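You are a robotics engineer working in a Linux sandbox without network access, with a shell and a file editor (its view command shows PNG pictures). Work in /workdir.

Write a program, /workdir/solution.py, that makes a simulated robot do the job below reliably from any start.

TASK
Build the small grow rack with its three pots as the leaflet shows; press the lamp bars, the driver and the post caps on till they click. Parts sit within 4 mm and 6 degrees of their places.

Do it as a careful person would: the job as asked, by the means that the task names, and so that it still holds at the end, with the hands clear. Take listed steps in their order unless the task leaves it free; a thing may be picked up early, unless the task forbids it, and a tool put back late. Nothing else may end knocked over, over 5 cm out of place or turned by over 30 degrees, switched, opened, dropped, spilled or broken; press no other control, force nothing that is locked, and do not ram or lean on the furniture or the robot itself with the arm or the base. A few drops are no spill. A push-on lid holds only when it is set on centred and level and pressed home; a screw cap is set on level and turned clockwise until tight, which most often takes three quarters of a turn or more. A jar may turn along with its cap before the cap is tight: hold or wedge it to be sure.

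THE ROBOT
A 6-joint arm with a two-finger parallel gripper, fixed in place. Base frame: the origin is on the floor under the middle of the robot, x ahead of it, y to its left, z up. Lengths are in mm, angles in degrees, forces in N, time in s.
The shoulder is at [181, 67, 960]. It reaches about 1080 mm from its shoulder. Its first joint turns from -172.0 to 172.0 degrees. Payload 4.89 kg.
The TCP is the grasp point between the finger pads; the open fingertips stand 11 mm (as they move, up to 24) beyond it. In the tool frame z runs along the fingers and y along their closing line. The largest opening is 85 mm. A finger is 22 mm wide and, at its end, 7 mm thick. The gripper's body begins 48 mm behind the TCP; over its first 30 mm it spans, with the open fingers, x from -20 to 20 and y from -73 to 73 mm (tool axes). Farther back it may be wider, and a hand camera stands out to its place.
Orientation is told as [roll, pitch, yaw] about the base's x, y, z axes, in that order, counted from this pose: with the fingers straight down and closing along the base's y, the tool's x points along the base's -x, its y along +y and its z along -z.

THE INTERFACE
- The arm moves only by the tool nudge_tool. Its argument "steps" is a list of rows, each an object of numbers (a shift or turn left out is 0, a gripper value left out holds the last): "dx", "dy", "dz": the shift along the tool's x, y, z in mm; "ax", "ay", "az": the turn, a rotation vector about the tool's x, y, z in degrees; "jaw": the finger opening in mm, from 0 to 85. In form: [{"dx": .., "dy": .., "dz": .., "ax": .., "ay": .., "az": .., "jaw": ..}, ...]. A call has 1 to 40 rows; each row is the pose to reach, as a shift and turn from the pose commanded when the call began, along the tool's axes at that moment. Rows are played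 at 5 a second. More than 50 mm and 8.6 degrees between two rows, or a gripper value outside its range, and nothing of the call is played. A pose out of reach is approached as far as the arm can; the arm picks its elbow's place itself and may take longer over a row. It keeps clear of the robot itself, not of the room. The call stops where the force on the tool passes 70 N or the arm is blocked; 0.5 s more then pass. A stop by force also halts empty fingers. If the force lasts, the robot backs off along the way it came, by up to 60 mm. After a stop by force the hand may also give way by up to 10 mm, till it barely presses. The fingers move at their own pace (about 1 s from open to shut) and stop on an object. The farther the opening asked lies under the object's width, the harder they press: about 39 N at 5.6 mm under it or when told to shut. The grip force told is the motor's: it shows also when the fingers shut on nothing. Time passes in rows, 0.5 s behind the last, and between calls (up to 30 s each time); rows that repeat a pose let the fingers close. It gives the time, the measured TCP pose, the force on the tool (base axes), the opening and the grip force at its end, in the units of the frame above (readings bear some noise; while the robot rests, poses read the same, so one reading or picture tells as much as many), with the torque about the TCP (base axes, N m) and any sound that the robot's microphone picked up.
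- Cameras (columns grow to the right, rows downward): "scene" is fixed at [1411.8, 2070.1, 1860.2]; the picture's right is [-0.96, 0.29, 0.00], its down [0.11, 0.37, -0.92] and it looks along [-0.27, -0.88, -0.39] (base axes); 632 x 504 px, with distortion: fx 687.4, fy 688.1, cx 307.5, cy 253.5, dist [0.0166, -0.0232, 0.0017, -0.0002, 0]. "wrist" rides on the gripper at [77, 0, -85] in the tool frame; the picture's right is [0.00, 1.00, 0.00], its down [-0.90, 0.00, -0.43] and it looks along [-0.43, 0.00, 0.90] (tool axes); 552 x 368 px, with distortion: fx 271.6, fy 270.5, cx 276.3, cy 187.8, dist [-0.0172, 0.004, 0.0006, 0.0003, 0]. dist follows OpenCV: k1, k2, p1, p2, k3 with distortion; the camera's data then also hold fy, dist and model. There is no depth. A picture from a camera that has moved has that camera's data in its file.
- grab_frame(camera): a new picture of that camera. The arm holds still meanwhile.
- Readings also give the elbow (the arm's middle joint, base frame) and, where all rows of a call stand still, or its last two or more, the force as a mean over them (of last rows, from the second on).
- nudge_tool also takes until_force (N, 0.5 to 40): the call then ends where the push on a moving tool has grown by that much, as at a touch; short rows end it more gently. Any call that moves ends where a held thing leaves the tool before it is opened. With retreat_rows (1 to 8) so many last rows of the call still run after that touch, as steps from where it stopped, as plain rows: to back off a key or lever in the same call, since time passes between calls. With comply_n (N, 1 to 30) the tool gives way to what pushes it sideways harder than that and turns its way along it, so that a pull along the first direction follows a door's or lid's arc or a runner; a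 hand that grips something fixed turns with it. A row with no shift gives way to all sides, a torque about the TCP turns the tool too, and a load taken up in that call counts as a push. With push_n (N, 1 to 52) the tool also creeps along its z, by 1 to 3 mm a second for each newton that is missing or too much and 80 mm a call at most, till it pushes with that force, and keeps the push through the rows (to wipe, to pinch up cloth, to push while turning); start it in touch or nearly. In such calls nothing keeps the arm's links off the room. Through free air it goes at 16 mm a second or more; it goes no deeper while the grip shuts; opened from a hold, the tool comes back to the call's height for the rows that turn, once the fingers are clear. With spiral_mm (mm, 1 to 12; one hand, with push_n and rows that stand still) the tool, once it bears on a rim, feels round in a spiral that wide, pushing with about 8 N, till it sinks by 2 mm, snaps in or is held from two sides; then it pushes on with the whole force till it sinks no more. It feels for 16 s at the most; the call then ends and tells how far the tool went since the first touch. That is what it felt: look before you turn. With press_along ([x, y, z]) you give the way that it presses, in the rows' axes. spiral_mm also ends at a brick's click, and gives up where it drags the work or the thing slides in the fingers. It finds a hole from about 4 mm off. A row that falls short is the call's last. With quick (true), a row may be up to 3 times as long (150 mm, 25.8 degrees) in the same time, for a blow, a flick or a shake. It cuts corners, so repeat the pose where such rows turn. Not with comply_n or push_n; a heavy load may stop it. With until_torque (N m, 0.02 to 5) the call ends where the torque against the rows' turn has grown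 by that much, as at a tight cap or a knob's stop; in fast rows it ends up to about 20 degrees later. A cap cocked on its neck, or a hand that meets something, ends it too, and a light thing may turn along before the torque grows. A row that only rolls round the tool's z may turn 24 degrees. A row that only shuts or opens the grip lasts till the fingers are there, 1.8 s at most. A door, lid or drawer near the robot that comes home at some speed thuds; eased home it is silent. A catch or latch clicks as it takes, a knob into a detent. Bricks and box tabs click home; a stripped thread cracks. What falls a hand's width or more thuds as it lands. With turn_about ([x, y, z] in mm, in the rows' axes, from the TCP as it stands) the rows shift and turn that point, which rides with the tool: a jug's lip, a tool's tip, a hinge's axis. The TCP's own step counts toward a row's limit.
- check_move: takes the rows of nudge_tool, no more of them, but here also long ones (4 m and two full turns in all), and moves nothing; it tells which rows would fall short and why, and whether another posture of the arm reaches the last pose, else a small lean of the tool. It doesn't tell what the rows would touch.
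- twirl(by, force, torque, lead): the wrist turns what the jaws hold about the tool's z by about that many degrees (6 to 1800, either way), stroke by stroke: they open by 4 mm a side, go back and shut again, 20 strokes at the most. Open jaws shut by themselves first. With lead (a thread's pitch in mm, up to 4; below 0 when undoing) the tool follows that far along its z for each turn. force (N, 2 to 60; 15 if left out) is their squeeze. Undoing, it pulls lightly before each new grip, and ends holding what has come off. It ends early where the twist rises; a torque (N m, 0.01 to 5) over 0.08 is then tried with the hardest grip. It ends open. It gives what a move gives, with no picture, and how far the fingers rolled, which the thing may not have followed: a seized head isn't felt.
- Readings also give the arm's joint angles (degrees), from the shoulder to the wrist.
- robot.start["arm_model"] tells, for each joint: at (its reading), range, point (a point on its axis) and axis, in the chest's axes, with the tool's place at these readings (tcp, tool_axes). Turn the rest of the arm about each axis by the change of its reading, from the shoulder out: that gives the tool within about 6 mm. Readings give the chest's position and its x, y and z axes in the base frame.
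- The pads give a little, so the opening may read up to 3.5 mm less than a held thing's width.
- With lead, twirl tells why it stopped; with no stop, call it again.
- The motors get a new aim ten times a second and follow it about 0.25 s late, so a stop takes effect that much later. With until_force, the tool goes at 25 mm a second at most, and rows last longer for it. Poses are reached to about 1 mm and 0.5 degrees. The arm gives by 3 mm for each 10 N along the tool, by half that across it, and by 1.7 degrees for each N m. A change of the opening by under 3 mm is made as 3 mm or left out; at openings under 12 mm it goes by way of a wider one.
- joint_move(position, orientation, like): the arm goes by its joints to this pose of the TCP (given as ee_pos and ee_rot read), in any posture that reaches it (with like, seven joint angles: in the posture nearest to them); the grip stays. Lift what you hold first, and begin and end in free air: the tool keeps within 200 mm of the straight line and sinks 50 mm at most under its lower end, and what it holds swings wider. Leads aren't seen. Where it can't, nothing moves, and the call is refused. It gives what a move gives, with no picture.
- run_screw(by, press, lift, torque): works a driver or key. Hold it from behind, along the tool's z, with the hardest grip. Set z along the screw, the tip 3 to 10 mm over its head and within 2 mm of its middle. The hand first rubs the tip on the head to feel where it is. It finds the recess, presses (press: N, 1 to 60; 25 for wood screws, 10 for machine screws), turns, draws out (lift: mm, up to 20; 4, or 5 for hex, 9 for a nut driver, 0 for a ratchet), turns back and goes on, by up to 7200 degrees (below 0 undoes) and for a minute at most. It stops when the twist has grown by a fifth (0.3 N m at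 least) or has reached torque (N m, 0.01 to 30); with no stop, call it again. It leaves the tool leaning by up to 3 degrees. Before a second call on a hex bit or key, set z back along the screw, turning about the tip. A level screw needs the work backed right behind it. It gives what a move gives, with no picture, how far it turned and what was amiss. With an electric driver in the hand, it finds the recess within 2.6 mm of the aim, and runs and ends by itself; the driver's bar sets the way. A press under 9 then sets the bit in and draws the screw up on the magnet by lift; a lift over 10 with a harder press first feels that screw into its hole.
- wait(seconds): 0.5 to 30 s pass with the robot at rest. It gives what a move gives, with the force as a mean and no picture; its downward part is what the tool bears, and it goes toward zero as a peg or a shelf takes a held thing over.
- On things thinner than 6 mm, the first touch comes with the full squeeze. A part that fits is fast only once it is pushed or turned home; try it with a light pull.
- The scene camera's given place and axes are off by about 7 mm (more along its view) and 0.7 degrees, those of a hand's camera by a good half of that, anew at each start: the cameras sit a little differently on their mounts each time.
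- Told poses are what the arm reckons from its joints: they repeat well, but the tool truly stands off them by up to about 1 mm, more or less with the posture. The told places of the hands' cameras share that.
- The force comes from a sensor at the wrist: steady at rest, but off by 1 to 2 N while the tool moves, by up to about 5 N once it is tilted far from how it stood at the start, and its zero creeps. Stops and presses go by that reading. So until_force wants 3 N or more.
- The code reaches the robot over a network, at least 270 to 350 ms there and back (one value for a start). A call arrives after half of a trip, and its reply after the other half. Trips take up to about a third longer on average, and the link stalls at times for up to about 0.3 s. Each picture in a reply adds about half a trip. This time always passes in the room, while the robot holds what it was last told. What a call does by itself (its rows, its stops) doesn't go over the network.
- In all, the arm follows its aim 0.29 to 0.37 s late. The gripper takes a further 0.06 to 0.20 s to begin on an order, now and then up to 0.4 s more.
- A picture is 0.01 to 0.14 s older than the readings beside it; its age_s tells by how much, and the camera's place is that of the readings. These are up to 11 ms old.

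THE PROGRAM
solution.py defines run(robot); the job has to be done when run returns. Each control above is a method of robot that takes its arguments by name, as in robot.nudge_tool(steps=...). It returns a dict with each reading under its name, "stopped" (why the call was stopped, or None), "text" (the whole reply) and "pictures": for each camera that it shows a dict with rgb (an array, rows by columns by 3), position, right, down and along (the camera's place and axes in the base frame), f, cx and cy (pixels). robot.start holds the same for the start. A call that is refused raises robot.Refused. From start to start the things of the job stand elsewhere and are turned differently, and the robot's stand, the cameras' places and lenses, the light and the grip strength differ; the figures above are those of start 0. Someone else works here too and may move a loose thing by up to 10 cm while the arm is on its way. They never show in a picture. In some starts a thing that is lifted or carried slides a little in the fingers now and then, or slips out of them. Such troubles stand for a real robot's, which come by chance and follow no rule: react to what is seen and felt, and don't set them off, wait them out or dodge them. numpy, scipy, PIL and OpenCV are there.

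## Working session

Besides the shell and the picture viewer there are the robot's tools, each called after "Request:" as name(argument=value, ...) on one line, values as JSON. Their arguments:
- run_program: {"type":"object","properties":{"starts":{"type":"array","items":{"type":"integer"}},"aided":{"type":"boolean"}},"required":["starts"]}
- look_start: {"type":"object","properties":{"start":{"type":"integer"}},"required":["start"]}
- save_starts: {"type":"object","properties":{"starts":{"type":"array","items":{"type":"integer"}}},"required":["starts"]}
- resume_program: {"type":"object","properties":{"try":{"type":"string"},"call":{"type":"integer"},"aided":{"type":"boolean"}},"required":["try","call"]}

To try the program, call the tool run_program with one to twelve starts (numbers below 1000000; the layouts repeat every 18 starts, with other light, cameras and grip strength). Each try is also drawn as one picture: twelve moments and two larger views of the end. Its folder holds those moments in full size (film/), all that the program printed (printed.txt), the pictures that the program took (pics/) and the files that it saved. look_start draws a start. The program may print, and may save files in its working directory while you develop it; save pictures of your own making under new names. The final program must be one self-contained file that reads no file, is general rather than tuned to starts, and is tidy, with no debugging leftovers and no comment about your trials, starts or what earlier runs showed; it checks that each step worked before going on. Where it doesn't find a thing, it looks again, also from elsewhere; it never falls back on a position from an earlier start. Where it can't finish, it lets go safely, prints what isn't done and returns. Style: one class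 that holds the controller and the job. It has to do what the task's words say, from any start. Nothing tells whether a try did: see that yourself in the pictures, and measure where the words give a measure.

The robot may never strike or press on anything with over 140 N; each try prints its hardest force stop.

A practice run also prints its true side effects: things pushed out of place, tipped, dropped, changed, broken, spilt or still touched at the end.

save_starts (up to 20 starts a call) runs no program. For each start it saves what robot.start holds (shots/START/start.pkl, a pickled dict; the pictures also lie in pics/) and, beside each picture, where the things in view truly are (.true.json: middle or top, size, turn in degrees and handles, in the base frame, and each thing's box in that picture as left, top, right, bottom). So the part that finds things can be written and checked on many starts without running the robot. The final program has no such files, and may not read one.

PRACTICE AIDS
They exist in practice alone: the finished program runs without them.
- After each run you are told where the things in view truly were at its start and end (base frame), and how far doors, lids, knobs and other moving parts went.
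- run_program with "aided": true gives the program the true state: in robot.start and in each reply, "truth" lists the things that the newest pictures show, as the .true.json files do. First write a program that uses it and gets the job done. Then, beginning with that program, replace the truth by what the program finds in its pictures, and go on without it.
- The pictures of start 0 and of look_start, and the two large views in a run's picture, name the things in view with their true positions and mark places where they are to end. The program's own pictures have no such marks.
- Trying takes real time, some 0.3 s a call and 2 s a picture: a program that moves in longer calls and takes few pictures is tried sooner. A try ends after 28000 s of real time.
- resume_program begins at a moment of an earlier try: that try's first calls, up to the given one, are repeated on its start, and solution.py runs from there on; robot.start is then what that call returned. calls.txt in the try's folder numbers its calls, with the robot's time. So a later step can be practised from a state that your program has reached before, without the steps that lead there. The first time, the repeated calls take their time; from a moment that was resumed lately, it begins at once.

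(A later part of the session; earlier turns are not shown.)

```bash
cd /workdir && cat src/c_vision.py src/d_setup.py
```

```text
    # ---------------------------------------------------------------- pictures

    @staticmethod
    def camera_pose(picture):
        pose = shift(*picture["position"])
        pose[:3, :3] = Rotation.from_matrix(np.c_[picture["right"], picture["down"], picture["along"]]).as_matrix()
        return pose

    def snap(self):
        return self.make_view(self.robot.grab_frame(camera="wrist")["pictures"]["wrist"], self.reading["width"])

    def make_view(self, picture, opening):
        """An undistorted wrist picture with its camera and a mask of what the fingers leave free."""
        lens = np.array([[picture["f"], 0, picture["cx"]], [0, picture.get("fy", picture["f"]), picture["cy"]],
                         [0, 0, 1]])
        size = picture["rgb"].shape[1::-1]
        maps = cv2.initUndistortRectifyMap(lens, np.array(picture.get("dist", [0] * 5), float), None, lens, size,
                                           cv2.CV_32FC1)
        rgb = cv2.remap(picture["rgb"].astype(np.float32), *maps, cv2.INTER_CUBIC, borderMode=cv2.BORDER_REPLICATE)
        view = SimpleNamespace(raw=cv2.GaussianBlur(rgb, (0, 0), 0.6), lens=lens, size=size,
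                               told=self.camera_pose(picture), opening=opening)
        self.develop(view)
        return view

    def develop(self, view):
        """Applies the present white balance and camera calibration to a view."""
        view.pose = self.world @ view.told @ self.mount_error
        view.tool = self.world @ view.told @ inverse(self.mount)
        view.rgb = np.maximum(view.raw * self.gain, 0).astype(np.float32)
        view.hsv = cv2.cvtColor(view.rgb, cv2.COLOR_RGB2HSV)
        view.hsv[..., 0] = (view.hsv[..., 0] + 20) % 360 - 20
        view.colours = {}
        fingers = self.paint(view, view.tool, finger_solids(view.opening))
        view.free = 1 - cv2.dilate(fingers, np.ones((self.finger_margin,) * 2, np.uint8)).astype(np.float32)

    @staticmethod
    def project(view, points, camera=None):
        local = apply(inverse(view.pose if camera is None else camera), points)
        return (local[..., :2] / np.maximum(local[..., 2:], 5.0)) * view.lens[[0, 1], [0, 1]] + view.lens[:2, 2]

    @staticmethod
    def drop(view, pixels, z):
        """Where the rays of these pixels meet the level plane at height z."""
        flat = (np.asarray(pixels, float) - view.lens[:2, 2]) / view.lens[[0, 1], [0, 1]]
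        rays = np.concatenate([flat, np.ones_like(flat[..., :1])], -1) @ view.pose[:3, :3].T
        return view.pose[:3, 3] + rays * (z - view.pose[2, 3]) / np.minimum(rays[..., 2:], -1e-3)

    @staticmethod
    def sample(image, pixels):
        pixels = np.asarray(pixels, np.float32)
        return cv2.remap(image, pixels[..., 0], pixels[..., 1], cv2.INTER_LINEAR)

    def paint(self, view, pose, solids):
        """The silhouette of convex solids."""
        mask = np.zeros(view.size[::-1], np.uint8)
        for solid in solids:
            pixels = np.clip(self.project(view, apply(pose, solid)), -4000, 4000)
            cv2.fillConvexPoly(mask, cv2.convexHull(np.round(pixels * 8).astype(np.int32)), 1, shift=3)
        return mask

    @staticmethod
    def colour(view, name):
        """How well each pixel fits a colour, from 0 to 1."""
        if name not in view.colours:
            fit = np.ones(view.size[::-1], np.float32)
            for channel, limits in zip(cv2.split(view.hsv), COLOURS[name]):
                if limits:
                    fit *= ramp(channel, *limits[:2]) * ramp(channel, *limits[:1:-1])
            view.colours[name] = fit
        return view.colours[name]

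    # ---------------------------------------------------------------- fitting shapes to pictures

    def outline(self, view, pose, shape):
        """Points on a shape's edges in its own frame, their normals in the picture, and their signs.

        The sign 2 marks the silhouette of the shape's colour; its normals point outwards.
        """
        pixels = [self.project(view, apply(pose, solid)).astype(np.float32) for solid in shape.solids]
        hulls = [cv2.convexHull(p, returnPoints=False)[:, 0] for p in pixels]
        rows = []
        for i, (solid, p, a) in enumerate(zip(shape.solids, pixels, hulls)):
            b = np.roll(a, -1)
            sides = p[b] - p[a]
            lengths = np.linalg.norm(sides, axis=1) + 1e-6
            ends = np.cumsum(lengths)
            count = int(np.clip(ends[-1] / 4, 6, 120))
            along = (np.arange(count) + 0.5) * ends[-1] / count
            k = np.searchsorted(ends, along)
            rest = ((ends[k] - along) / lengths[k])[:, None]
            points = solid[a[k]] * rest + solid[b[k]] * (1 - rest)
            normals = sides[k, ::-1] * [1, -1] / lengths[k, None]
            outside = self.project(view, apply(pose, points)) + normals
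            keep = np.ones(count, bool)
            for j, other in enumerate(pixels):
                if j != i and (other.min(0) < p.max(0) + 2).all() and (other.max(0) > p.min(0) - 2).all():
                    keep &= [cv2.pointPolygonTest(other[hulls[j]], tuple(q), False) < 0 for q in outside]
            rows.append(np.c_[points, normals, np.full(count, 2 if shape.colour else 0)][keep])
        edges = shape.edges + [rim for normal, rim in shape.lids if pose[2, :3] @ normal > 0.6]
        if edges:
            edges = np.vstack(edges)
            points = edges[:, :3]
            step = self.project(view, apply(pose, points + edges[:, 3:6])) - self.project(view, apply(pose, points))
            normals = step[:, ::-1] * [-1, 1] / (np.linalg.norm(step, axis=1, keepdims=True) + 1e-6)
            rows.append(np.c_[points, normals, edges[:, 6]])
        rows = np.vstack(rows)
        return rows[:, :3], rows[:, 3:5], rows[:, 5]

    def match_edges(self, view, pose, shape, reach, screens, lenient):
        """Seeks each visible edge point along its normal: points, normals, pixels found and weights."""
        points, normals, signs = self.outline(view, pose, shape)
        pixels = self.project(view, apply(pose, points))
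        seen = self.sample(view.free, pixels[:, None] + normals[:, None] * [[-2], [2]]).min(1) > 0.9
        if shape.veil:
            seen &= ~self.hidden(points, apply(inverse(pose), view.pose[:3, 3]), shape.veil)
        if screens:
            seen &= ~self.hidden(apply(pose, points), view.pose[:3, 3], screens)
        points, normals, signs, pixels = points[seen], normals[seen], signs[seen, None], pixels[seen]
        if not seen.any():
            return points, normals, pixels, np.zeros(0)
        steps = np.arange(-reach - 2, reach + 2.1, 0.5)
        lines = pixels[:, None] + normals[:, None] * steps[:, None]
        rgb = self.sample(view.rgb, lines)
        change = rgb[:, 3:-5] - rgb[:, 5:-3]
        slope = np.linalg.norm(change, axis=2)
        fit = self.sample(self.colour(view, shape.colour or "black"), lines)
        kind = np.where(signs == 2, np.clip(fit[:, :-8] - fit[:, 8:], 0.45 * lenient, 1), signs * change.sum(2) >= 0)
        peak = np.pad((slope[:, 1:-1] >= slope[:, :-2]) & (slope[:, 1:-1] >= slope[:, 2:]), ((0, 0), (1, 1)))
        strength = kind * peak * ramp(slope, 3, 30) ** 0.5 * (self.sample(view.free, lines)[:, 4:-4] > 0.9)
        best = np.argmax(strength * slope ** 0.3 / (1 + (steps[4:-4] / reach) ** 2), 1).clip(1, slope.shape[1] - 2)
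        rows = np.arange(len(best))
        before, at, after = (slope[rows, best + k] for k in (-1, 0, 1))
        offset = steps[4 + best] + np.clip(0.25 * (after - before) / (2 * at - before - after + 1e-6), -0.5, 0.5)
        return points, normals, pixels + normals * offset[:, None], strength[rows, best]

    def adjust(self, views, shape, model, spread, reaches, screens=None, lenient=False):
        """Fits the numbers of a model to the edges in the views; gives them and the share of edges met.

        model(numbers, view) gives the shape's pose and the camera's; spread is each number's prior deviation.
        screens are obstacles that may hide edges. If lenient, edges of the wrong colour count too.
        """
        spread = np.array(spread, float)
        numbers = np.zeros(len(spread))

        def misses(values, found):
            out = []
            for view, (points, normals, pixels, _) in zip(views, found):
                pose, camera = model(values * spread, view)
                points = apply(pose, points)
                closeness = np.minimum(1.0, np.linalg.norm(points - camera[:3, 3], axis=1) / 180)
                out.append(closeness * np.sum((self.project(view, points, camera) - pixels) * normals, 1))
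            return np.concatenate(out)

        for reach in reaches:
            found = []
            for view in views:
                pose, camera = model(numbers * spread, view)
                found.append(self.match_edges(view, view.pose @ inverse(camera) @ pose, shape, reach, screens, lenient))
            strength = np.concatenate([[]] + [f[3] for f in found])
            if strength.sum() < 3:
                return numbers * spread, 0.0
            miss = misses(numbers, found)
            slopes = np.array([misses(numbers + step, found) - miss for step in np.eye(len(spread)) * 0.01]).T * 100
            change = np.zeros(len(spread))
            for scale in np.geomspace(reach, max(0.5, reach / 5), 6):
                weight = strength / (1 + ((miss + slopes @ change) / scale) ** 2) / max(1.0, scale)
                change = -np.linalg.solve(slopes.T @ (slopes * weight[:, None]) + np.eye(len(spread)),
                                          slopes.T @ (weight * miss) + numbers)
            numbers += change
        met = ramp(strength, 0.1, 0.5) * ramp(abs(miss + slopes @ change), 2.0, 0.7)
        return numbers * spread, met.mean()

    def fit(self, views, shape, pose, spread, reaches=(6, 4, 3, 3), axes=None, lenient=False):
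        """Refines a pose; spread is for the shifts along and the turns about the axes (the world's by default)."""
        pivot = np.eye(4) if axes is None else axes.copy()
        pivot[:3, 3] = apply(pose, shape.middle)
        rest = inverse(pivot) @ pose

        def moved(numbers):
            return pivot @ shift(*numbers[:3]) @ turn(numbers[3:]) @ rest

        itself = [part for part in self.parts if part.shape is shape
                  and np.linalg.norm(apply(part.pose, shape.middle) - pivot[:3, 3]) < 15]
        screens = None if axes is not None or shape is SHAPES["base"] and len(self.parts) == 1 else self.obstacles(itself, [])
        numbers, met = self.adjust(views, shape, lambda n, view: (moved(n), view.pose), spread, reaches, screens,
                                   lenient)
        return moved(numbers), met

    # ---------------------------------------------------------------- finding the rack, calibrating the camera

    def view_pose(self, target, distance, azimuth, slant):
        """The tool's pose from which the camera looks at a point, heading azimuth and slant off straight down."""
        own_slant = angle(self.mount[:3, 2], Z)
        pose = turn(Z, azimuth) @ turn(Y, own_slant - slant) @ DOWN
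        return shift(*(target - apply(pose @ self.mount, distance * Z))) @ pose

    def look_at(self, target, distance, azimuth, slant=22.0):
        """Takes a picture of a point, as nearly as asked as the arm and the room allow."""
        obstacles, balls = self.obstacles(), hand_balls(self.reading["width"])
        options = [(abs(a) * (slant + 4) / 1000 + abs(s) / 10 + d / 40, distance + d, azimuth + a, slant + s)
                   for a in range(-180, 180, 15) for s in (0, -10, 10, 20, 30) for d in (0, 30, 60, 100, 150)]
        tries = 0
        for _, *option in sorted(options):
            pose = self.view_pose(target, *option)
            if self.room(pose, balls, obstacles) >= 20 and self.in_sight(target, (pose @ self.mount)[:3, 3]):
                try:
                    self.travel(pose)
                    return self.snap()
                except self.Failed:
                    tries += 1
                    if self.reading["stopped"] or tries > 5:
                        raise
        raise self.Failed("no place to look from")

    def in_sight(self, target, eye):
        """Whether nothing stands between the camera and the surroundings of a point."""
        points = target + box(-6, 6, -6, 6, 0, 0)[::2] + 20 * (eye - target) / np.linalg.norm(eye - target)
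        near = [part for part in self.parts if np.linalg.norm(apply(part.pose, part.shape.middle) - target) < 25]
        return not self.hidden(points, eye, self.obstacles(near, [])).any()

    def balance_colours(self, views):
        """Scales the colours so that the mat has its usual one."""
        pixels = np.concatenate([view.raw[view.free > 0] for view in views])
        hue, saturation, value = cv2.cvtColor(np.maximum(pixels[None], 0), cv2.COLOR_RGB2HSV)[0].T
        on_mat = (abs(hue - 215) < 17) & (abs(saturation - 0.4) < 0.2) & (value > 75)
        if on_mat.sum() > 2000:
            self.gain = MAT_COLOUR / np.median(pixels[on_mat], 0)
        for view in views:
            self.develop(view)

    def from_above(self, view, image, area, z, cell):
        """An image of a view laid onto the level plane at z, rows along y, and where that is valid."""
        x, y = np.meshgrid(np.arange(area[0], area[1], cell), np.arange(area[2], area[3], cell))
        pixels = self.project(view, np.dstack([x, y, np.full_like(x, z, float)]))
        return self.sample(image, pixels), self.sample(view.free, pixels) > 0.9

    def spot_base(self, views):
        """The rough pose of the base shelf: a white oblong of its size with the mat round it."""
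        area, cell = (-1100, 1100, -1100, 1100), 4
        white, mat = (np.max([np.multiply(*self.from_above(view, self.colour(view, name), area,
                                                           USUAL_MAT_HEIGHT + 24, cell)) for view in views], 0)
                      for name in ("white", "mat"))
        white = cv2.morphologyEx((white > 0.5).astype(np.uint8), cv2.MORPH_OPEN,
                                 cv2.getStructuringElement(cv2.MORPH_ELLIPSE, (13, 13)))
        for contour in cv2.findContours(white, cv2.RETR_EXTERNAL, cv2.CHAIN_APPROX_SIMPLE)[0]:
            middle, sides, yaw = cv2.minAreaRect(contour)
            round_it = cv2.circle(np.zeros_like(white), tuple(map(int, middle)), 190 // cell, 1, 10)
            if (abs(np.sort(sides) * cell / [118, 245] - 1).max() < 0.25 and mat[round_it > 0].mean() > 0.3
                    and cv2.contourArea(contour) > 0.75 * np.prod(sides)):
                pose = (shift(*(np.array(middle) * cell + area[::2]), USUAL_MAT_HEIGHT)
                        @ turn(Z, yaw + 90 * (sides[1] > sides[0])))
                return pose if pose[:2, 1] @ pose[:2, 3] > 0 else pose @ turn(Z, 180)
        return None

    def find_base(self):
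        """Looks about in front of the robot until the base shelf is seen."""
        views, first = [], heading(self.tool[:3, 3])
        for slant, offsets in ((47, (-10, 10, 30)), (55, (50, 20, -10, -40)), (38, (-60, -30, 0, 30, 60, 90))):
            for offset in offsets:
                self.move(turn(Z, first + offset) @ shift(480, 0, USUAL_MAT_HEIGHT + 295)
                          @ turn(Y, angle(self.mount[:3, 2], Z) - slant) @ DOWN)
                views.append(self.snap())
            self.balance_colours(views)
            pose = self.spot_base(views)
            if pose is not None:
                pose, met = self.fit(views, SHAPES["base"], pose, (15, 15, 15, 0.01, 0.01, 4), (14, 10, 6, 4, 3))
                if met > 0.3:
                    return pose
        raise self.Failed("the base shelf is nowhere to be seen")

    def fit_mount(self, views, height_spread):
        """Fits the camera's mount and the base shelf's pose together; the rack's frame follows the latter."""
        def model(numbers, view):
            return shift(*numbers[:3]) @ turn(Z, numbers[3]), view.pose @ shift(*numbers[4:7]) @ turn(numbers[7:])

        numbers, met = self.adjust(views, SHAPES["base"], model, (10, 10, height_spread, 3, 5, 5, 5, 0.6, 0.6, 0.6),
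                                   (12, 8, 5, 3, 3, 2))
        self.world = inverse(shift(*numbers[:3]) @ turn(Z, numbers[3])) @ self.world
        self.mount_error = self.mount_error @ shift(*numbers[4:7]) @ turn(numbers[7:])
        for view in views:
            self.develop(view)
        return met

    def calibrate(self):
        """Sets up the rack's frame and the camera from views all round the base shelf and a touch on it."""
        self.world = inverse(self.find_base())
        views = [self.look_at(np.array([x, y, 24.0]), distance, azimuth, slant)
                 for x, y, distance, azimuth, slant in (
                     (0, 0, 260, 90, 25), (0, 0, 250, 180, 22), (0, 10, 200, 120, 10), (0, 0, 200, 60, 40),
                     (0, 0, 250, 0, 22), (0, 0, 190, 90, 25))]
        self.fit_mount(views, 10)
        self.set_jaw(0)
        above = self.view_pose(np.zeros(3), 100, 90, angle(self.mount[:3, 2], Z))
        above[:3, 3] = 0, 0, 24 + tip_length(0) + 12
        self.travel(above)
        if not self.feel(-22 * Z, 4, 0.6):
            raise self.Failed("the base shelf isn't where it was seen")
        error = self.tool[2, 3] - tip_length(0) - 24
        self.move(shift(z=60) @ self.aim)
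        self.set_jaw(85)
        self.world = shift(z=-error) @ self.world
        self.finger_margin = 7
        for view in views:
            self.develop(view)
        if self.fit_mount(views, 0.2) < 0.5:
            raise self.Failed("the camera can't be calibrated on the base shelf")
```

```bash
cd /workdir && cat src/e_find.py src/g_job.py src/z_run.py dev/tail.py dev/job.py
```

```text
    # ---------------------------------------------------------------- finding the parts

    def mosaic(self, views, images, z, cell):
        """Images laid onto the bench's plan at height z, each spot taken from the cameras most nearly over it."""
        x, y = np.meshgrid(np.arange(*PLAN[:2], cell), np.arange(*PLAN[2:], cell))
        total, weights = 0.0, 1e-12
        for view, image in zip(views, images):
            laid, valid = self.from_above(view, image, PLAN, z, cell)
            weight = valid / (1 + ((x - view.pose[0, 3]) ** 2 + (y - view.pose[1, 3]) ** 2) / 100 ** 2) ** 4
            total, weights = total + np.atleast_3d(laid) * weight[..., None], weights + weight[..., None]
        return (total / weights).astype(np.float32)

    def spot_long(self, views, shape, cell=2.0):
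        """Rough poses of a long part, from how its plan matches the edges that are seen from above."""
        z, by_colour = shape.plan[0, 2], shape.plan_colour
        plan = self.mosaic(views, [self.colour(v, by_colour) if by_colour else v.rgb for v in views], z - 2, cell)
        slopes = np.atleast_3d(cv2.Sobel(plan, -1, 1, 0) + 1j * cv2.Sobel(plan, -1, 0, 1)) / 8
        field = slopes[..., 0] if by_colour else (slopes ** 2).sum(2)
        field = gaussian_filter(field / (abs(field) + (0.15 if by_colour else 60)), 1.0)
        spectrum = fft2(field.astype(np.complex64), (384, 768))
        best, yaws = np.zeros(field.shape), np.zeros(field.shape)
        for yaw in np.arange(0, 180, 1.5):
            points, along = apply(turn(Z, yaw), shape.plan[:, :3]), apply(turn(Z, yaw), shape.plan[:, 3:6])
            template = np.zeros(spectrum.shape, np.complex64)
            columns, rows = np.round(points[:, :2] / cell).astype(int).T
            np.add.at(template, (rows, columns), (1j * along[:, 0] - along[:, 1]) ** (1 if by_colour else 2))
            score = ifft2(spectrum * fft2(template).conj()).real[:len(field), :field.shape[1]] / len(points)
            best, yaws = np.maximum(best, score), np.where(score > best, yaw, yaws)
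        rows, columns = np.nonzero((best == maximum_filter(best, 7)) & (best > 0.12))
        poses = []
        for k in np.argsort(-best[rows, columns])[:40]:
            x, y = PLAN[0] + cell * columns[k], PLAN[2] + cell * rows[k]
            poses.append(self.set_down(shape, shift(x, y) @ turn(Z, yaws[rows[k], columns[k]])))
        return poses

    def spot_small(self, views, shape):
        """Rough poses of a small part, from the patches of its colour."""
        found = []
        for view in views:
            fit = self.colour(view, shape.colour) * view.free
            mask = cv2.morphologyEx((fit > 0.5).astype(np.uint8), cv2.MORPH_CLOSE, np.ones((5, 5), np.uint8))
            _, _, stats, middles = cv2.connectedComponentsWithStats(mask)
            for pixels, middle in zip(stats[1:, cv2.CC_STAT_AREA], middles[1:]):
                place = self.drop(view, middle, shape.height / 2)
                area = pixels * (np.linalg.norm(place - view.pose[:3, 3]) / view.lens[0, 0]) ** 2
                if shape.area[0] < area < shape.area[1] and self.on_bench(place):
                    found += [max((self.slide(view, shape, self.set_down(shape, shift(*place) @ attitude))
                                   for attitude in group), key=lambda item: item[0]) for group in shape.attitudes]
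        return [pose for score, pose in sorted(found, key=lambda item: -item[0]) if score > 0.15]

    def slide(self, view, shape, pose):
        """Shifts a pose level to where its silhouette matches the shape's colour best. Gives the match too."""
        middle = apply(pose, shape.middle)
        mask = self.paint(view, pose, shape.solids).astype(np.float32)
        left, top, width, height = cv2.boundingRect(mask.astype(np.uint8))
        if width == 0:
            return 0.0, pose
        pad, reach = 8, max(width, height) // 2
        mask = np.pad(mask[top:top + height, left:left + width], pad)
        kernel = mask - cv2.GaussianBlur(mask, (0, 0), 2.5)
        image = np.pad(self.colour(view, shape.colour), pad + reach)
        scores = cv2.matchTemplate(image[top:top + len(mask) + 2 * reach, left:left + mask.shape[1] + 2 * reach],
                                   kernel, cv2.TM_CCORR) / np.sum(kernel * mask)
        _, score, _, at = cv2.minMaxLoc(scores)
        return score, shift(*(self.drop(view, self.project(view, middle) + at - reach, middle[2]) - middle)) @ pose

    @staticmethod
    def on_bench(place):
        return BENCH[0] < place[0] < BENCH[1] and BENCH[2] - 5 < place[1] < BENCH[3]

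    @staticmethod
    def ground(points):
        """The height of the bench, the mat or the bars' rests under some points."""
        x, y = points[..., 0], points[..., 1]
        on_mat = (MAT[0] < x) & (x < MAT[1]) & (MAT[2] < y) & (y < MAT[3])
        return np.where(on_mat, np.where((abs(abs(x) - 58) < 6) & (abs(y + 159) < 42), 7.0, 0.0), BENCH_LEVEL)

    def set_down(self, shape, pose):
        """A pose moved up or down until the part just bears on what is under it."""
        points = apply(pose, shape.hull)
        return shift(z=np.max(self.ground(points) - points[:, 2])) @ pose

    def seeing(self, views, point, most=3):
        """The views that show a point, the nearest first."""
        views = [view for view in views if self.sample(view.free, self.project(view, [[point]]))[0, 0] > 0.9]
        return sorted(views, key=lambda view: np.linalg.norm(view.pose[:3, 3] - point))[:most]

    def vacant(self, shape, pose, without=()):
        """Whether a part could lie there: on the bench, and not inside anything else."""
        middle = apply(pose, shape.middle)
        core = np.pad(apply(pose, shape.core), ((0, 0), (0, 1)))
        return self.on_bench(middle) and self.clearance(core, self.obstacles(without, [])) > 0

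    def candidates(self, views, shape, most, hints, near=None):
        """Poses in which the views show a kind of part, the best first; only those near a point if one is given.

        hints are poses in which such a part has been before.
        """
        rough = [] if shape.colour is None else (self.spot_small if shape.area else self.spot_long)(views, shape)
        fits = []
        for k, pose in enumerate(hints + [pose for pose in rough if self.vacant(shape, pose)]):
            middle = apply(pose, shape.middle)
            known = any(np.linalg.norm(apply(other, shape.hull) - apply(pose, shape.hull), axis=1).max() < 2
                        for other, _ in fits)
            if len(fits) < most + len(hints) and not known and (near is None or np.linalg.norm(middle - near) < 25):
                starts = [pose] + [self.set_down(shape, self.rolled(shape, pose, 90))] * bool(shape.lids)
                options = [self.fit(self.seeing(views, middle), shape, start,
                                    (6, 6, 3, 2, 2, 6) if shape.colour else (0.01,) * 6, (7, 4, 3, 3)) for start in starts]
                fits.append(max(((fitted, met - self.afloat(shape, fitted) * (pose[2, 3] < 15 or k >= len(hints)))
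                                 for fitted, met in options), key=lambda item: item[1]))
        dbg('candidates', *[x for f in sorted(fits, key=lambda item: -item[1])[:most // 8 + 2] for x in f])
        return [pose for pose, met in sorted(fits, key=lambda item: -item[1]) if met > shape.sure]

    @staticmethod
    def rolled(shape, pose, degrees):
        return pose @ shift(*shape.middle) @ turn(X, degrees) @ shift(*-shape.middle)

    def afloat(self, shape, pose):
        """How much it speaks against a pose that the part wouldn't bear on the ground in it."""
        return 0.2 * ramp(abs(self.set_down(shape, pose)[2, 3] - pose[2, 3]), 1, 4.5)

    def detect(self, views, name, hints):
        """Adds the parts of a kind that the views show and that aren't known yet."""
        shape = SHAPES[name]
        for pose in self.candidates(views, shape, 8 * self.lacking(name), hints) if self.lacking(name) else ():
            others = [part for part in self.parts if part.built_in and part.name != name]
            if self.lacking(name) and self.vacant(shape, pose, others if pose[2, 3] > 15 else ()):
                self.add_part(name, pose)

    def add_part(self, name, pose, built_in=False):
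        self.parts.append(SimpleNamespace(name=name, shape=SHAPES[name], pose=pose, grip=None, built_in=built_in))
        return self.parts[-1]

    def loose(self, name=None):
        return [part for part in self.parts if not part.built_in and name in (None, part.name)]

    def lacking(self, name):
        return PARTS[name] - sum(part.name == name for part in self.parts)

    def forget(self, *parts):
        self.parts = [part for part in self.parts if not any(part is other for other in parts)]

    def survey(self):
        """Looks over the whole bench, and again from other sides while a part is missing."""
        self.uncharted = UNCHARTED
        views = [self.look_at(np.array([x, -90.0, 0]), 360, 90, 18) for x in (-420, -210, 0, 210, 420)]
        self.background = self.map_background(views)
        before = self.loose()
        self.forget(*before)
        for looks in ((), *FURTHER_LOOKS):
            if any(self.lacking(name) for name in PARTS):
                views += [self.look_at(np.array([x, y, 0.0]), 320, azimuth, 25) for x, y, azimuth in looks]
                for name in PARTS:
                    hints = [part.pose for part in before if part.name == name]
                    self.detect(views, name, [shift(x, y) for x, y in HOLDER] if name == "post" else hints)
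        self.uncharted = []

    def map_background(self, views):
        """Blocks for the leaflet and the cloth, from where broad white begins behind the mat."""
        cell = 4
        white = self.mosaic(views, [self.colour(view, "white") for view in views], BENCH_LEVEL, cell)[..., 0] > 0.6
        white[:(MAT[3] + 8 - PLAN[2]) // cell] = False
        white = cv2.morphologyEx(white.astype(np.uint8), cv2.MORPH_CLOSE, np.ones((3, 3), np.uint8))
        white = cv2.morphologyEx(white, cv2.MORPH_OPEN, np.ones((5, 9), np.uint8))
        blocks = [block(*BENCH[:2], 250, 440, 0, 330)]
        for column in range(0, white.shape[1], 10):
            rows = np.nonzero(white[:, column:column + 10].any(1))[0]
            if len(rows):
                x, y = PLAN[0] + column * cell, PLAN[2] + rows[0] * cell
                blocks += [block(x, x + 10 * cell, y + back, 440, BENCH_LEVEL, top)
                           for back, top in ((0, 35), (18, 110), (58, 330))]
        return blocks

    # ---------------------------------------------------------------- the job

    def relay(self, part):
        """Moves a part to where it is better to take, righting it as far as one grip can. Tells whether it could."""
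        plan = self.plan_relay(part)
        if plan:
            self.pick(part, plan)
            self.put_down(plan.end)
            self.let_go(plan.release)
        return bool(plan)

    def tidy(self):
        """Moves the small parts that the growing rack would shut in."""
        for part in self.loose("cap") + self.loose("driver") + self.loose("collar"):
            if part.pose[1, 3] > -110 and abs(part.pose[0, 3]) < 220 and not self.handy(part, part.pose):
                try:
                    self.inspect(part)
                    if not self.handy(part, part.pose):
                        self.relay(part)
                except self.Failed as trouble:
                    self.recover(trouble)

    def free_hand(self):
        """Puts back what the hand still holds, or else sets it down where it is, and draws the fingers away."""
        part = self.held
        if part:
            try:
                self.check_hold()
                if part.name == "post" and part.plan.start[2, 2] > 0.9:
                    self.insert(part.plan.start, 25)
                else:
                    self.put_down(part.plan.start)
            except self.Failed:
                if self.reading["width"] > part.width / 2:
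                    self.feel(-max(self.aim[2, 3], 1) * Z, 4, 3)
        self.held = None
        self.set_jaw(part.plan.opening if part else max(self.jaw, self.reading["width"] + 6))
        away = self.aim @ shift(z=-HOVER)
        if self.clearance(carry(self.aim, hand_balls(85)), self.obstacles()) < 25 and self.posture(away) is not None:
            self.move(away, step=15)
        self.set_jaw(85)

    def recover(self, trouble):
        """Frees the hand after a mishap and finds everything anew."""
        print(f"Looking again: {trouble}.")
        dbg('TROUBLE', trouble)
        self.free_hand()
        self.survey()

    def fetch(self, step, goal):
        """Takes a part for a step, after righting it or bringing it within reach if need be. Gives the plan."""
        if not self.loose(step.name):
            raise self.Failed(f"no {step.name} is to be seen")
        part = min(self.loose(step.name), key=lambda part: np.linalg.norm(part.pose[:2, 3] - goal[:2, 3]))
        for _ in range(4):
            self.inspect(part)
            upright = angle(part.pose[:3, 2], Z) < 45
            takes = self.takes(part.shape, part.pose, part.shape.grips if upright else [], self.obstacles([part]))
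            plan = self.plan(part, takes, [goal], step.entry + 25)
            if plan:
                self.pick(part, plan)
                return plan
            if not self.relay(part):
                break
        raise self.Failed(f"the {step.name} can't be taken")

    def confirm(self, part, goal):
        """Checks in new pictures that a part sits in its place, and follows the base shelf if it has been nudged."""
        shape = part.shape
        views = self.look_round(shape, goal)
        base, met = self.fit(views, self.base.shape, self.base.pose, (1, 1, 0.01, 0.01, 0.01, 0.5))
        dbg('BASE', base, met)
        if met > 0.6:
            self.base.pose = base
        spread = (0.6, 0.6, 1, 0.4, 0.4, 0.01) if part.name == "post" else (1.5, 1.5, 0.7, 0.1, 0.1, 2)
        seated, met = self.fit(views, shape, goal, spread)
        other, other_met = self.fit(views, shape, part.pose, (4, 4, 4, 6, 6, 4), (10, 6, 4, 3, 3))
        dbg('CHECK', part.name, goal, seated, met, other, other_met)
        part.pose = other if other_met > met + 0.2 else seated
        if (max(met, other_met) < 0.6 * shape.sure or angle(part.pose[:3, 2], Z) > 5
                or np.linalg.norm(apply(part.pose, shape.middle) - apply(goal, shape.middle)) > 3.5):
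            raise self.Failed(f"the {part.name} doesn't sit in its place")

    def build_in(self, step):
        """Does a step of the leaflet and gives the part that it took."""
        carrier = self.done[step.carrier].pose
        goal = (carrier if carrier[0, 0] > 0 else carrier @ turn(Z, 180)) @ step.place
        dbg('=====', step.name, goal)
        plan = self.fetch(step, goal)
        part = self.held
        self.insert(plan.end, step.entry, step.clicks)
        self.let_go(plan.release)
        if step.clicks and self.clicked:
            part.pose = plan.end
        else:
            self.confirm(part, plan.end)
            if step.clicks:
                self.press_home(part)
        part.built_in = True
        return part

    def persist(self, action, *args):
        """Does something, and again after each mishap, a few times at most."""
        trouble = None
        for _ in range(ATTEMPTS):
            try:
                if trouble:
                    self.recover(trouble)
                return action(*args)
            except self.Failed as mishap:
                trouble = mishap
        raise trouble

    def build(self):
        try:
            self.calibrate()
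            self.survey()
            for part in self.parts: dbg('part', part.name, part.pose)
            for label, step in LEAFLET.items():
                if label in ("post 1", "frame"):
                    self.tidy()
                self.done[label] = self.persist(self.build_in, step)
            print("The rack is built.")
        except self.Failed as trouble:
            print(f"Stopped: {trouble}. Not done: {', '.join(label for label in LEAFLET if label not in self.done)}.")
            self.free_hand()
        self.look_at(np.array([0, 0, 100.0]), 330, 90, 40)

def run(robot):
    RackBuilder(robot).build()


# ================= development only
import pickle as _pk, traceback as _tb, time as _time
_LOG = []; _FITS = []
def _f(T): return f"[{T[0,3]:.1f} {T[1,3]:.1f} {T[2,3]:.1f}|{' '.join('%.1f' % a for a in Rotation.from_matrix(T[:3,:3]).as_euler('xyz', degrees=True))}]"
def dbg(*a): _LOG.append(' '.join(_f(x) if isinstance(x, np.ndarray) and x.shape == (4, 4) else str(np.round(x, 2)) if isinstance(x, (np.ndarray, float, np.floating)) else str(x) for x in a))
class _Rec:
    def __init__(s, robot): s.r = robot; s.start = robot.start; s.Refused = robot.Refused; s.n = 0; s.b = None; s.views = {}
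    def __getattr__(s, name):
        def call(**k):
            r = getattr(s.r, name)(**k); s.n += 1
            if name == 'grab_frame': dbg(f'  #{s.n} pic')
            elif 'ee_pos' in r:
                s.b.reading = r
                extra = [l.replace("the commanded pose now lies on the row's line, as far along as the tool got", '').replace('the force on the tool changed by as much as was asked', 'FORCE') for l in r['text'].splitlines() if not l.startswith(('t:', 'ee_', 'wrist_f', 'torque', 'width', 'gripper_f', 'joint', 'elbow', 'chest', 'mean', 'joints allow'))]
                dbg(f'  #{s.n} t{r["t"]} n{len(k.get("steps", ()))}', {a: b for a, b in k.items() if a not in ('steps', 'press_along')} or '', s.b.tool @ DOWN, 'w', r['width'], 'g', r['gripper_force'], 'F', s.b.force.round(1), *extra)
            return r
        return call
def run(robot):
    rec = _Rec(robot); b = rec.b = RackBuilder(rec); t0 = _time.process_time()
    snap, fit = b.snap, b.fit
    def snap2():
        v = snap(); v.n = rec.n; rec.views[v.n] = (v.opening, b.world.copy(), b.mount_error.copy(), b.gain.copy(), [(p.name, p.pose.copy(), p.built_in) for p in b.parts], b.held and (b.held.name, b.held.grip.copy())); return v
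    def fit2(views, shape, pose, *a, **k):
        r = fit(views, shape, pose, *a, **k)
        _FITS.append((rec.n, [v.n for v in views], [n for n in SHAPES if SHAPES[n] is shape][0], pose.copy(), r[0].copy(), r[1], a, k)); return r
    b.snap, b.fit = snap2, fit2
    try:
        job(b, rec)
    except Exception:
        dbg(_tb.format_exc()); print(_tb.format_exc()[-300:])
    finally:
        dbg('cpu', _time.process_time() - t0); dbg('WORLD', repr(b.world.tolist()))
        open('log.txt', 'w').write('\n'.join(_LOG))
        _pk.dump(dict(views=rec.views, fits=_FITS, mount=b.mount, links=b.links, world=b.world, background=b.background), open('rec.pkl', 'wb'))
def job(b, rec):
    b.build()
```

```bash
cd /workdir && cat src/f_handle.py
```

```text
    # ---------------------------------------------------------------- measuring a part

    def look_round(self, shape, pose, azimuths=(35, 145), slant=30):
        point = apply(pose, max(shape.height / 2, shape.height - 25) * Z)
        return [self.look_at(point, 150 + 0.4 * np.ptp(shape.hull[:, 0]), azimuth, slant) for azimuth in azimuths]

    def inspect(self, part):
        """Finds a loose part anew in close pictures."""
        shape, middle = part.shape, apply(part.pose, part.shape.middle)
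        views = self.look_round(shape, part.pose)
        if part.name != "post":
            views.append(self.look_at(middle, 160, 110, 0))
        self.forget(part)
        poses = self.candidates(views, shape, 6, [part.pose], middle)
        if not poses:
            raise self.Failed(f"the {part.name} isn't where it was seen")
        self.parts.append(part)
        if part.name == "post":
            return
        part.pose = self.orient(views, shape, poses[0])
        if angle(part.pose[:3, 2], Z) > 60:
            across = heading(part.pose[:3, 1] if abs(part.pose[2, 1]) < 0.5 else part.pose[:3, 2])
            views += self.look_round(shape, part.pose, (across, across + 180), 45)
            part.pose = self.orient(views, shape, part.pose)
        dbg('INSPECT', part.name, part.pose)

    def refine(self, views, shape, pose):
        """Fits a loose part's pose closely; one that stands on level ground is taken to stand level."""
        pose, met = self.fit(views, shape, pose, (3, 3, 3, 5, 5, 4), (6, 4, 3, 3))
        level = self.set_down(shape, shift(*pose[:3, 3]) @ turn(Z, heading(pose[:3, 0])))
        if angle(pose[:3, 2], Z) < 8 and abs(level[2, 3] - pose[2, 3]) < 5:
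            level, level_met = self.fit(views, shape, level, (2, 2, 0.3, 0.05, 0.05, 2), (4, 3, 3))
            if level_met > met - 0.06:
                return level, level_met
        return pose, met

    def orient(self, views, shape, pose):
        """Of the like-looking ways that a part may lie, the one that its outline, height and patterns agree with."""
        def likelihood(option):
            return option[1] - self.afloat(shape, option[0]) + 0.15 * self.pattern_match(views, shape, option[0])

        options = [self.refine(views, shape, pose)]
        options += [self.refine(views, shape, self.rolled(shape, options[0][0], roll)) for roll in shape.rolls]
        dbg('ORIENT', *[x for pose, met in options for x in (pose, met, self.pattern_match(views, shape, pose), likelihood((pose, met)))])
        return max((option for option in options if option[0][2, 2] > -0.7 or not shape.lids), key=likelihood)[0]

    def pattern_match(self, views, shape, pose):
        """How well the faces that should be plain or patterned are so, from -1 to 1."""
        total, weights = 0.0, 0.5
        for view in views:
            for side in shape.faces:
                points = apply(pose, side.points)
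                facing = np.cos(np.radians(angle(pose[:3, :3] @ side.normal, view.pose[:3, 3] - points.mean((0, 1)))))
                pixels = self.project(view, points)
                seen = (self.sample(view.free, pixels).min(0) > 0.9) & (self.sample(view.raw.min(2), pixels).mean(0) < 240)
                if facing > 0.35 and seen.mean() > 0.4:
                    values = self.sample(view.hsv[..., 2], pixels)[:, seen]
                    contrast = np.percentile(np.ptp(values, axis=0) / (values.max(0) + 1), 65)
                    total += facing * side.sign * (2 * ramp(contrast, 0.05, 0.25) - 1)
                    weights += facing
        return total / weights

    def review_grip(self, bumped=False):
        """Measures how the held part sits in the fingers, where it may have slid, or swung if it was bumped."""
        part, shape = self.held, self.held.shape
        self.check_hold()
        view = self.snap()
        down, pads = -view.tool[2, :3] * [1, 0, 1], shift(z=tip_length(part.width) - 6)
        slips = [shift(*down * slide) for slide in shape.slides]
        slips += [pads @ turn(Y, swing) @ inverse(pads) for swing in shape.swings if bumped]
        options = []
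        for slip in [np.eye(4), *slips]:
            spread = np.array(shape.play) * (2 if options else 1)
            pose, met = self.fit([view], shape, view.tool @ slip @ part.taken, spread, (5, 3, 3), view.tool, True)
            options.append((met - (0.12 if options else 0), inverse(view.tool) @ pose))
        part.grip = max(options, key=lambda option: option[0])[1]
        dbg('GRIP', part.name, part.grip[:3, 3] - part.taken[:3, 3], rotation_vector(part.grip @ inverse(part.taken)), np.array([o[0] for o in options]))

    def check_hold(self):
        if self.reading["width"] < self.held.width - max(1.5, 0.2 * self.held.width):
            raise self.Failed(f"the {self.held.name} has slipped out")

    # ---------------------------------------------------------------- choosing a grip

    def strain(self, pose, width, obstacles, lift):
        """The cost of taking or leaving something with the tool at a pose, and the opening to do it with."""
        best = np.inf, None
        if pose[2, 2] > -0.5 or any(self.posture(end) is None
                                    for end in (pose, pose @ shift(z=-HOVER), shift(z=lift) @ pose)):
            return best
        for gap in (8, 5, 3):
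            opening = min(width + 2 * gap, 85)
            balls = np.vstack([hand_balls(width), hand_balls(opening), carry(shift(z=-20), hand_balls(opening))])
            gaps = self.gaps(np.vstack([carry(pose, balls), self.posture(pose)]), obstacles)
            if gaps.min() > 0.5:
                cost = (angle(pose[:3, 2], -Z) / 15 + (8 - gap) / 4 + 2 * ramp(gaps.min(), 3, 0)
                        + np.sum(ramp(gaps, 8, 0) ** 2) / 10 + abs(heading(pose[:3, 0]) % 360 - 270) / 200)
                best = min(best, (cost, opening))
        return best

    def best_turn(self, shape, poses, grip, obstacles, lift):
        """Of some poses of a part and their like-looking turns, the best for a grip: cost, opening and pose."""
        options = [pose @ like for pose in poses for like in shape.turns]
        return min(((*self.strain(pose @ grip.pose, grip.width, obstacles, lift), pose) for pose in options
                    if abs((pose @ grip.pose)[2, 1]) < 0.8), key=lambda option: option[0], default=(np.inf, None, None))

    def takes(self, shape, pose, grips, obstacles):
        """The ways to take a part at a pose, the best first."""
        ways = []
        for grip in grips:
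            cost, opening, start = self.best_turn(shape, [pose], grip, obstacles, 40)
            if cost < np.inf:
                ways.append(SimpleNamespace(cost=cost + grip.cost, grip=grip, start=start, opening=opening))
        return sorted(ways, key=lambda way: way.cost)

    def plan(self, part, takes, goals, lift):
        """The best of some ways to take a part that also brings it to one of some goals, or None."""
        obstacles, best = self.obstacles([part]), None
        for take in takes:
            if best is None or take.cost < best.total:
                cost, release, end = self.best_turn(part.shape, goals, take.grip, obstacles, lift)
                if take.cost + cost < (best.total if best else np.inf):
                    best = SimpleNamespace(**vars(take), total=take.cost + cost, end=end, release=release)
        return best

    def handy(self, part, pose):
        """Whether a part at a pose will be easy to take, even beside the finished rack."""
        posts = self.loose("post")
        takes = self.takes(part.shape, pose, part.shape.grips, self.obstacles([part, *posts], FINISHED_RACK))
        return bool(takes) and takes[0].cost < 4

    def plan_relay(self, part):
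        """The best way to bring a part to a free spot on the mat, upright or nearer to it, or None."""
        shape = part.shape
        takes = self.takes(shape, part.pose, shape.grips + shape.spare_grips, self.obstacles([part]))
        obstacles = self.obstacles([part], FINISHED_RACK)
        spots = [np.array([x, y, 0.0]) for x in range(MAT[0] + 37, MAT[1], 30) for y in range(MAT[2] + 33, 60, 30)]
        spots.sort(key=lambda spot: np.linalg.norm(spot - part.pose[:3, 3]))
        tilt = angle(part.pose[:3, 2], Z)
        for rest in (rest for rest in shape.rests if takes and (rest == 0 or abs(rest) < tilt - 30)):
            plans, tried = [], 0
            for spot in spots:
                goals = [self.set_down(shape, shift(*spot) @ turn(Z, yaw) @ turn(X, rest) @ shift(*-shape.middle))
                         for yaw in range(0, 360 if rest else 360 // len(shape.turns), 30)]
                goals = [goal for goal in goals if self.has_room(shape, goal, obstacles)]
                if goals and tried < 40 and len(plans) < 5:
                    tried += 1
                    plan = self.plan(part, takes, [shift(z=3 * (0 < abs(rest) < 80)) @ goal for goal in goals], 40)
                    if plan and (rest or self.handy(part, plan.end)):
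                        plans.append(plan)
            if plans:
                return min(plans, key=lambda plan: plan.total)
        return None

    def has_room(self, shape, pose, obstacles):
        """Whether a part would lie wholly on the mat at a pose, with free space all round it."""
        points = apply(pose, shape.hull[::3])
        if (self.ground(points + [[[-8, -8, 0]], [[8, 8, 0]]]) != 0).any():
            return False
        points[:, 2] = 22
        return self.clearance(np.c_[points, np.full(len(points), 20)], obstacles) > 0

    # ---------------------------------------------------------------- taking and leaving

    def pick(self, part, plan):
        """Takes a part and lifts it."""
        dbg('PLAN', plan.total, plan.grip.pose, plan.start, plan.end, plan.opening, plan.release)
        target = plan.start @ plan.grip.pose
        self.set_jaw(plan.opening)
        self.travel(target @ shift(z=-HOVER))
        if part.name != "post":
            pose, met = self.fit([self.snap()], part.shape, plan.start, (2, 2, 0.3, 0.1, 0.1, 1), (8, 4, 3))
            dbg('HOVER', part.name, plan.start, pose, met)
            if met < 0.4 * part.shape.sure:
                raise self.Failed(f"the {part.name} has been moved")
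        self.move(target @ shift(z=-42), step=20)
        if self.feel(target[:3, 3] - self.aim[:3, 3], 6, 4):
            raise self.Failed(f"the fingers met something on their way to the {part.name}")
        self.set_jaw(0)
        if abs(self.reading["width"] - plan.grip.width) > min(4, 0.6 * plan.grip.width):
            raise self.Failed(f"the fingers missed the {part.name}")
        nominal = inverse(plan.grip.pose)
        offset = apply(inverse(self.tool), target[:3, 3]) * [1, 0, 1]
        part.grip = part.taken = shift(*offset) @ nominal
        self.held, part.width, part.plan = part, self.reading["width"], plan
        self.move(shift(z=40) @ self.aim, step=8)
        self.review_grip()

    def height_over(self, goal):
        return apply(self.tool @ self.held.grip, self.held.shape.middle)[2] - apply(goal, self.held.shape.middle)[2]

    def insert(self, goal, entry, clicks=False):
        """Lowers the held part into its place; entry is the height over it at which it may meet a rim."""
        part = self.held
        self.travel(shift(z=entry + 25) @ goal @ inverse(part.grip))
        self.clicked = False
        for k, (x, y) in enumerate(PROBES):
            self.review_grip(bumped=k > 0)
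            self.move(shift(x, y, entry + 6) @ goal @ inverse(part.grip), step=10)
            self.feel(-(entry + 12) * Z, 6, 1.5)
            dbg('DOWN', part.name, inverse(goal) @ self.tool @ part.grip)
            if clicks and self.height_over(goal) < entry - 1.5:
                self.feel(-(self.height_over(goal) + 16) * Z, 35, 1)
                dbg('PRESS', part.name, inverse(goal) @ self.tool @ part.grip, self.clicked)
            elif 3 < self.height_over(goal) < entry - 4:
                self.feel(-(self.height_over(goal) + 6) * Z, 14, 1.5)
                dbg('DOWN2', part.name, inverse(goal) @ self.tool @ part.grip)
            self.check_hold()
            if self.height_over(goal) < 3 or clicks and self.clicked:
                return
            self.move(shift(z=entry + 8 - self.height_over(goal)) @ self.aim, step=8)
        raise self.Failed(f"the {part.name} won't go into its place")

    def press_home(self, part):
        """Presses a part that lies in its place with the shut fingers until it clicks."""
        reach = part.shape.core[-1, 0]
        tips = grips(0, part.shape.height + 2)
        for x in (0, reach * 0.8, -reach * 0.8) if reach > 30 else (0, 0):
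            takes = self.takes(part.shape, part.pose @ shift(x), tips, self.obstacles([part]))
            if takes and not self.clicked:
                above = shift(z=10) @ takes[0].start @ takes[0].grip.pose
                self.set_jaw(0)
                self.travel(above)
                self.feel(-35 * Z, 40, 1)
                dbg('FINGER', part.name, self.tool, self.clicked)
                self.move(shift(z=30) @ above, step=15)
        self.set_jaw(85)
        if not self.clicked:
            raise self.Failed(f"the {part.name} hasn't clicked")

    def put_down(self, goal):
        """Lowers the held part onto the mat, or to just over it where it is to fall over by itself."""
        part = self.held
        self.travel(shift(z=30) @ goal @ inverse(part.grip))
        self.review_grip()
        self.move(shift(z=12) @ goal @ inverse(part.grip), step=10)
        self.feel(-(12 if 2 < goal[2, 3] - self.set_down(part.shape, goal)[2, 3] < 4 else 18) * Z, 4, 1.5)
        dbg('PUT', part.name, goal, self.tool @ part.grip)

    def let_go(self, opening):
        part, self.held = self.held, None
        part.pose = self.tool @ part.grip
        self.set_jaw(opening)
        self.move(self.aim @ shift(z=-HOVER), step=10)
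        self.set_jaw(85)
```

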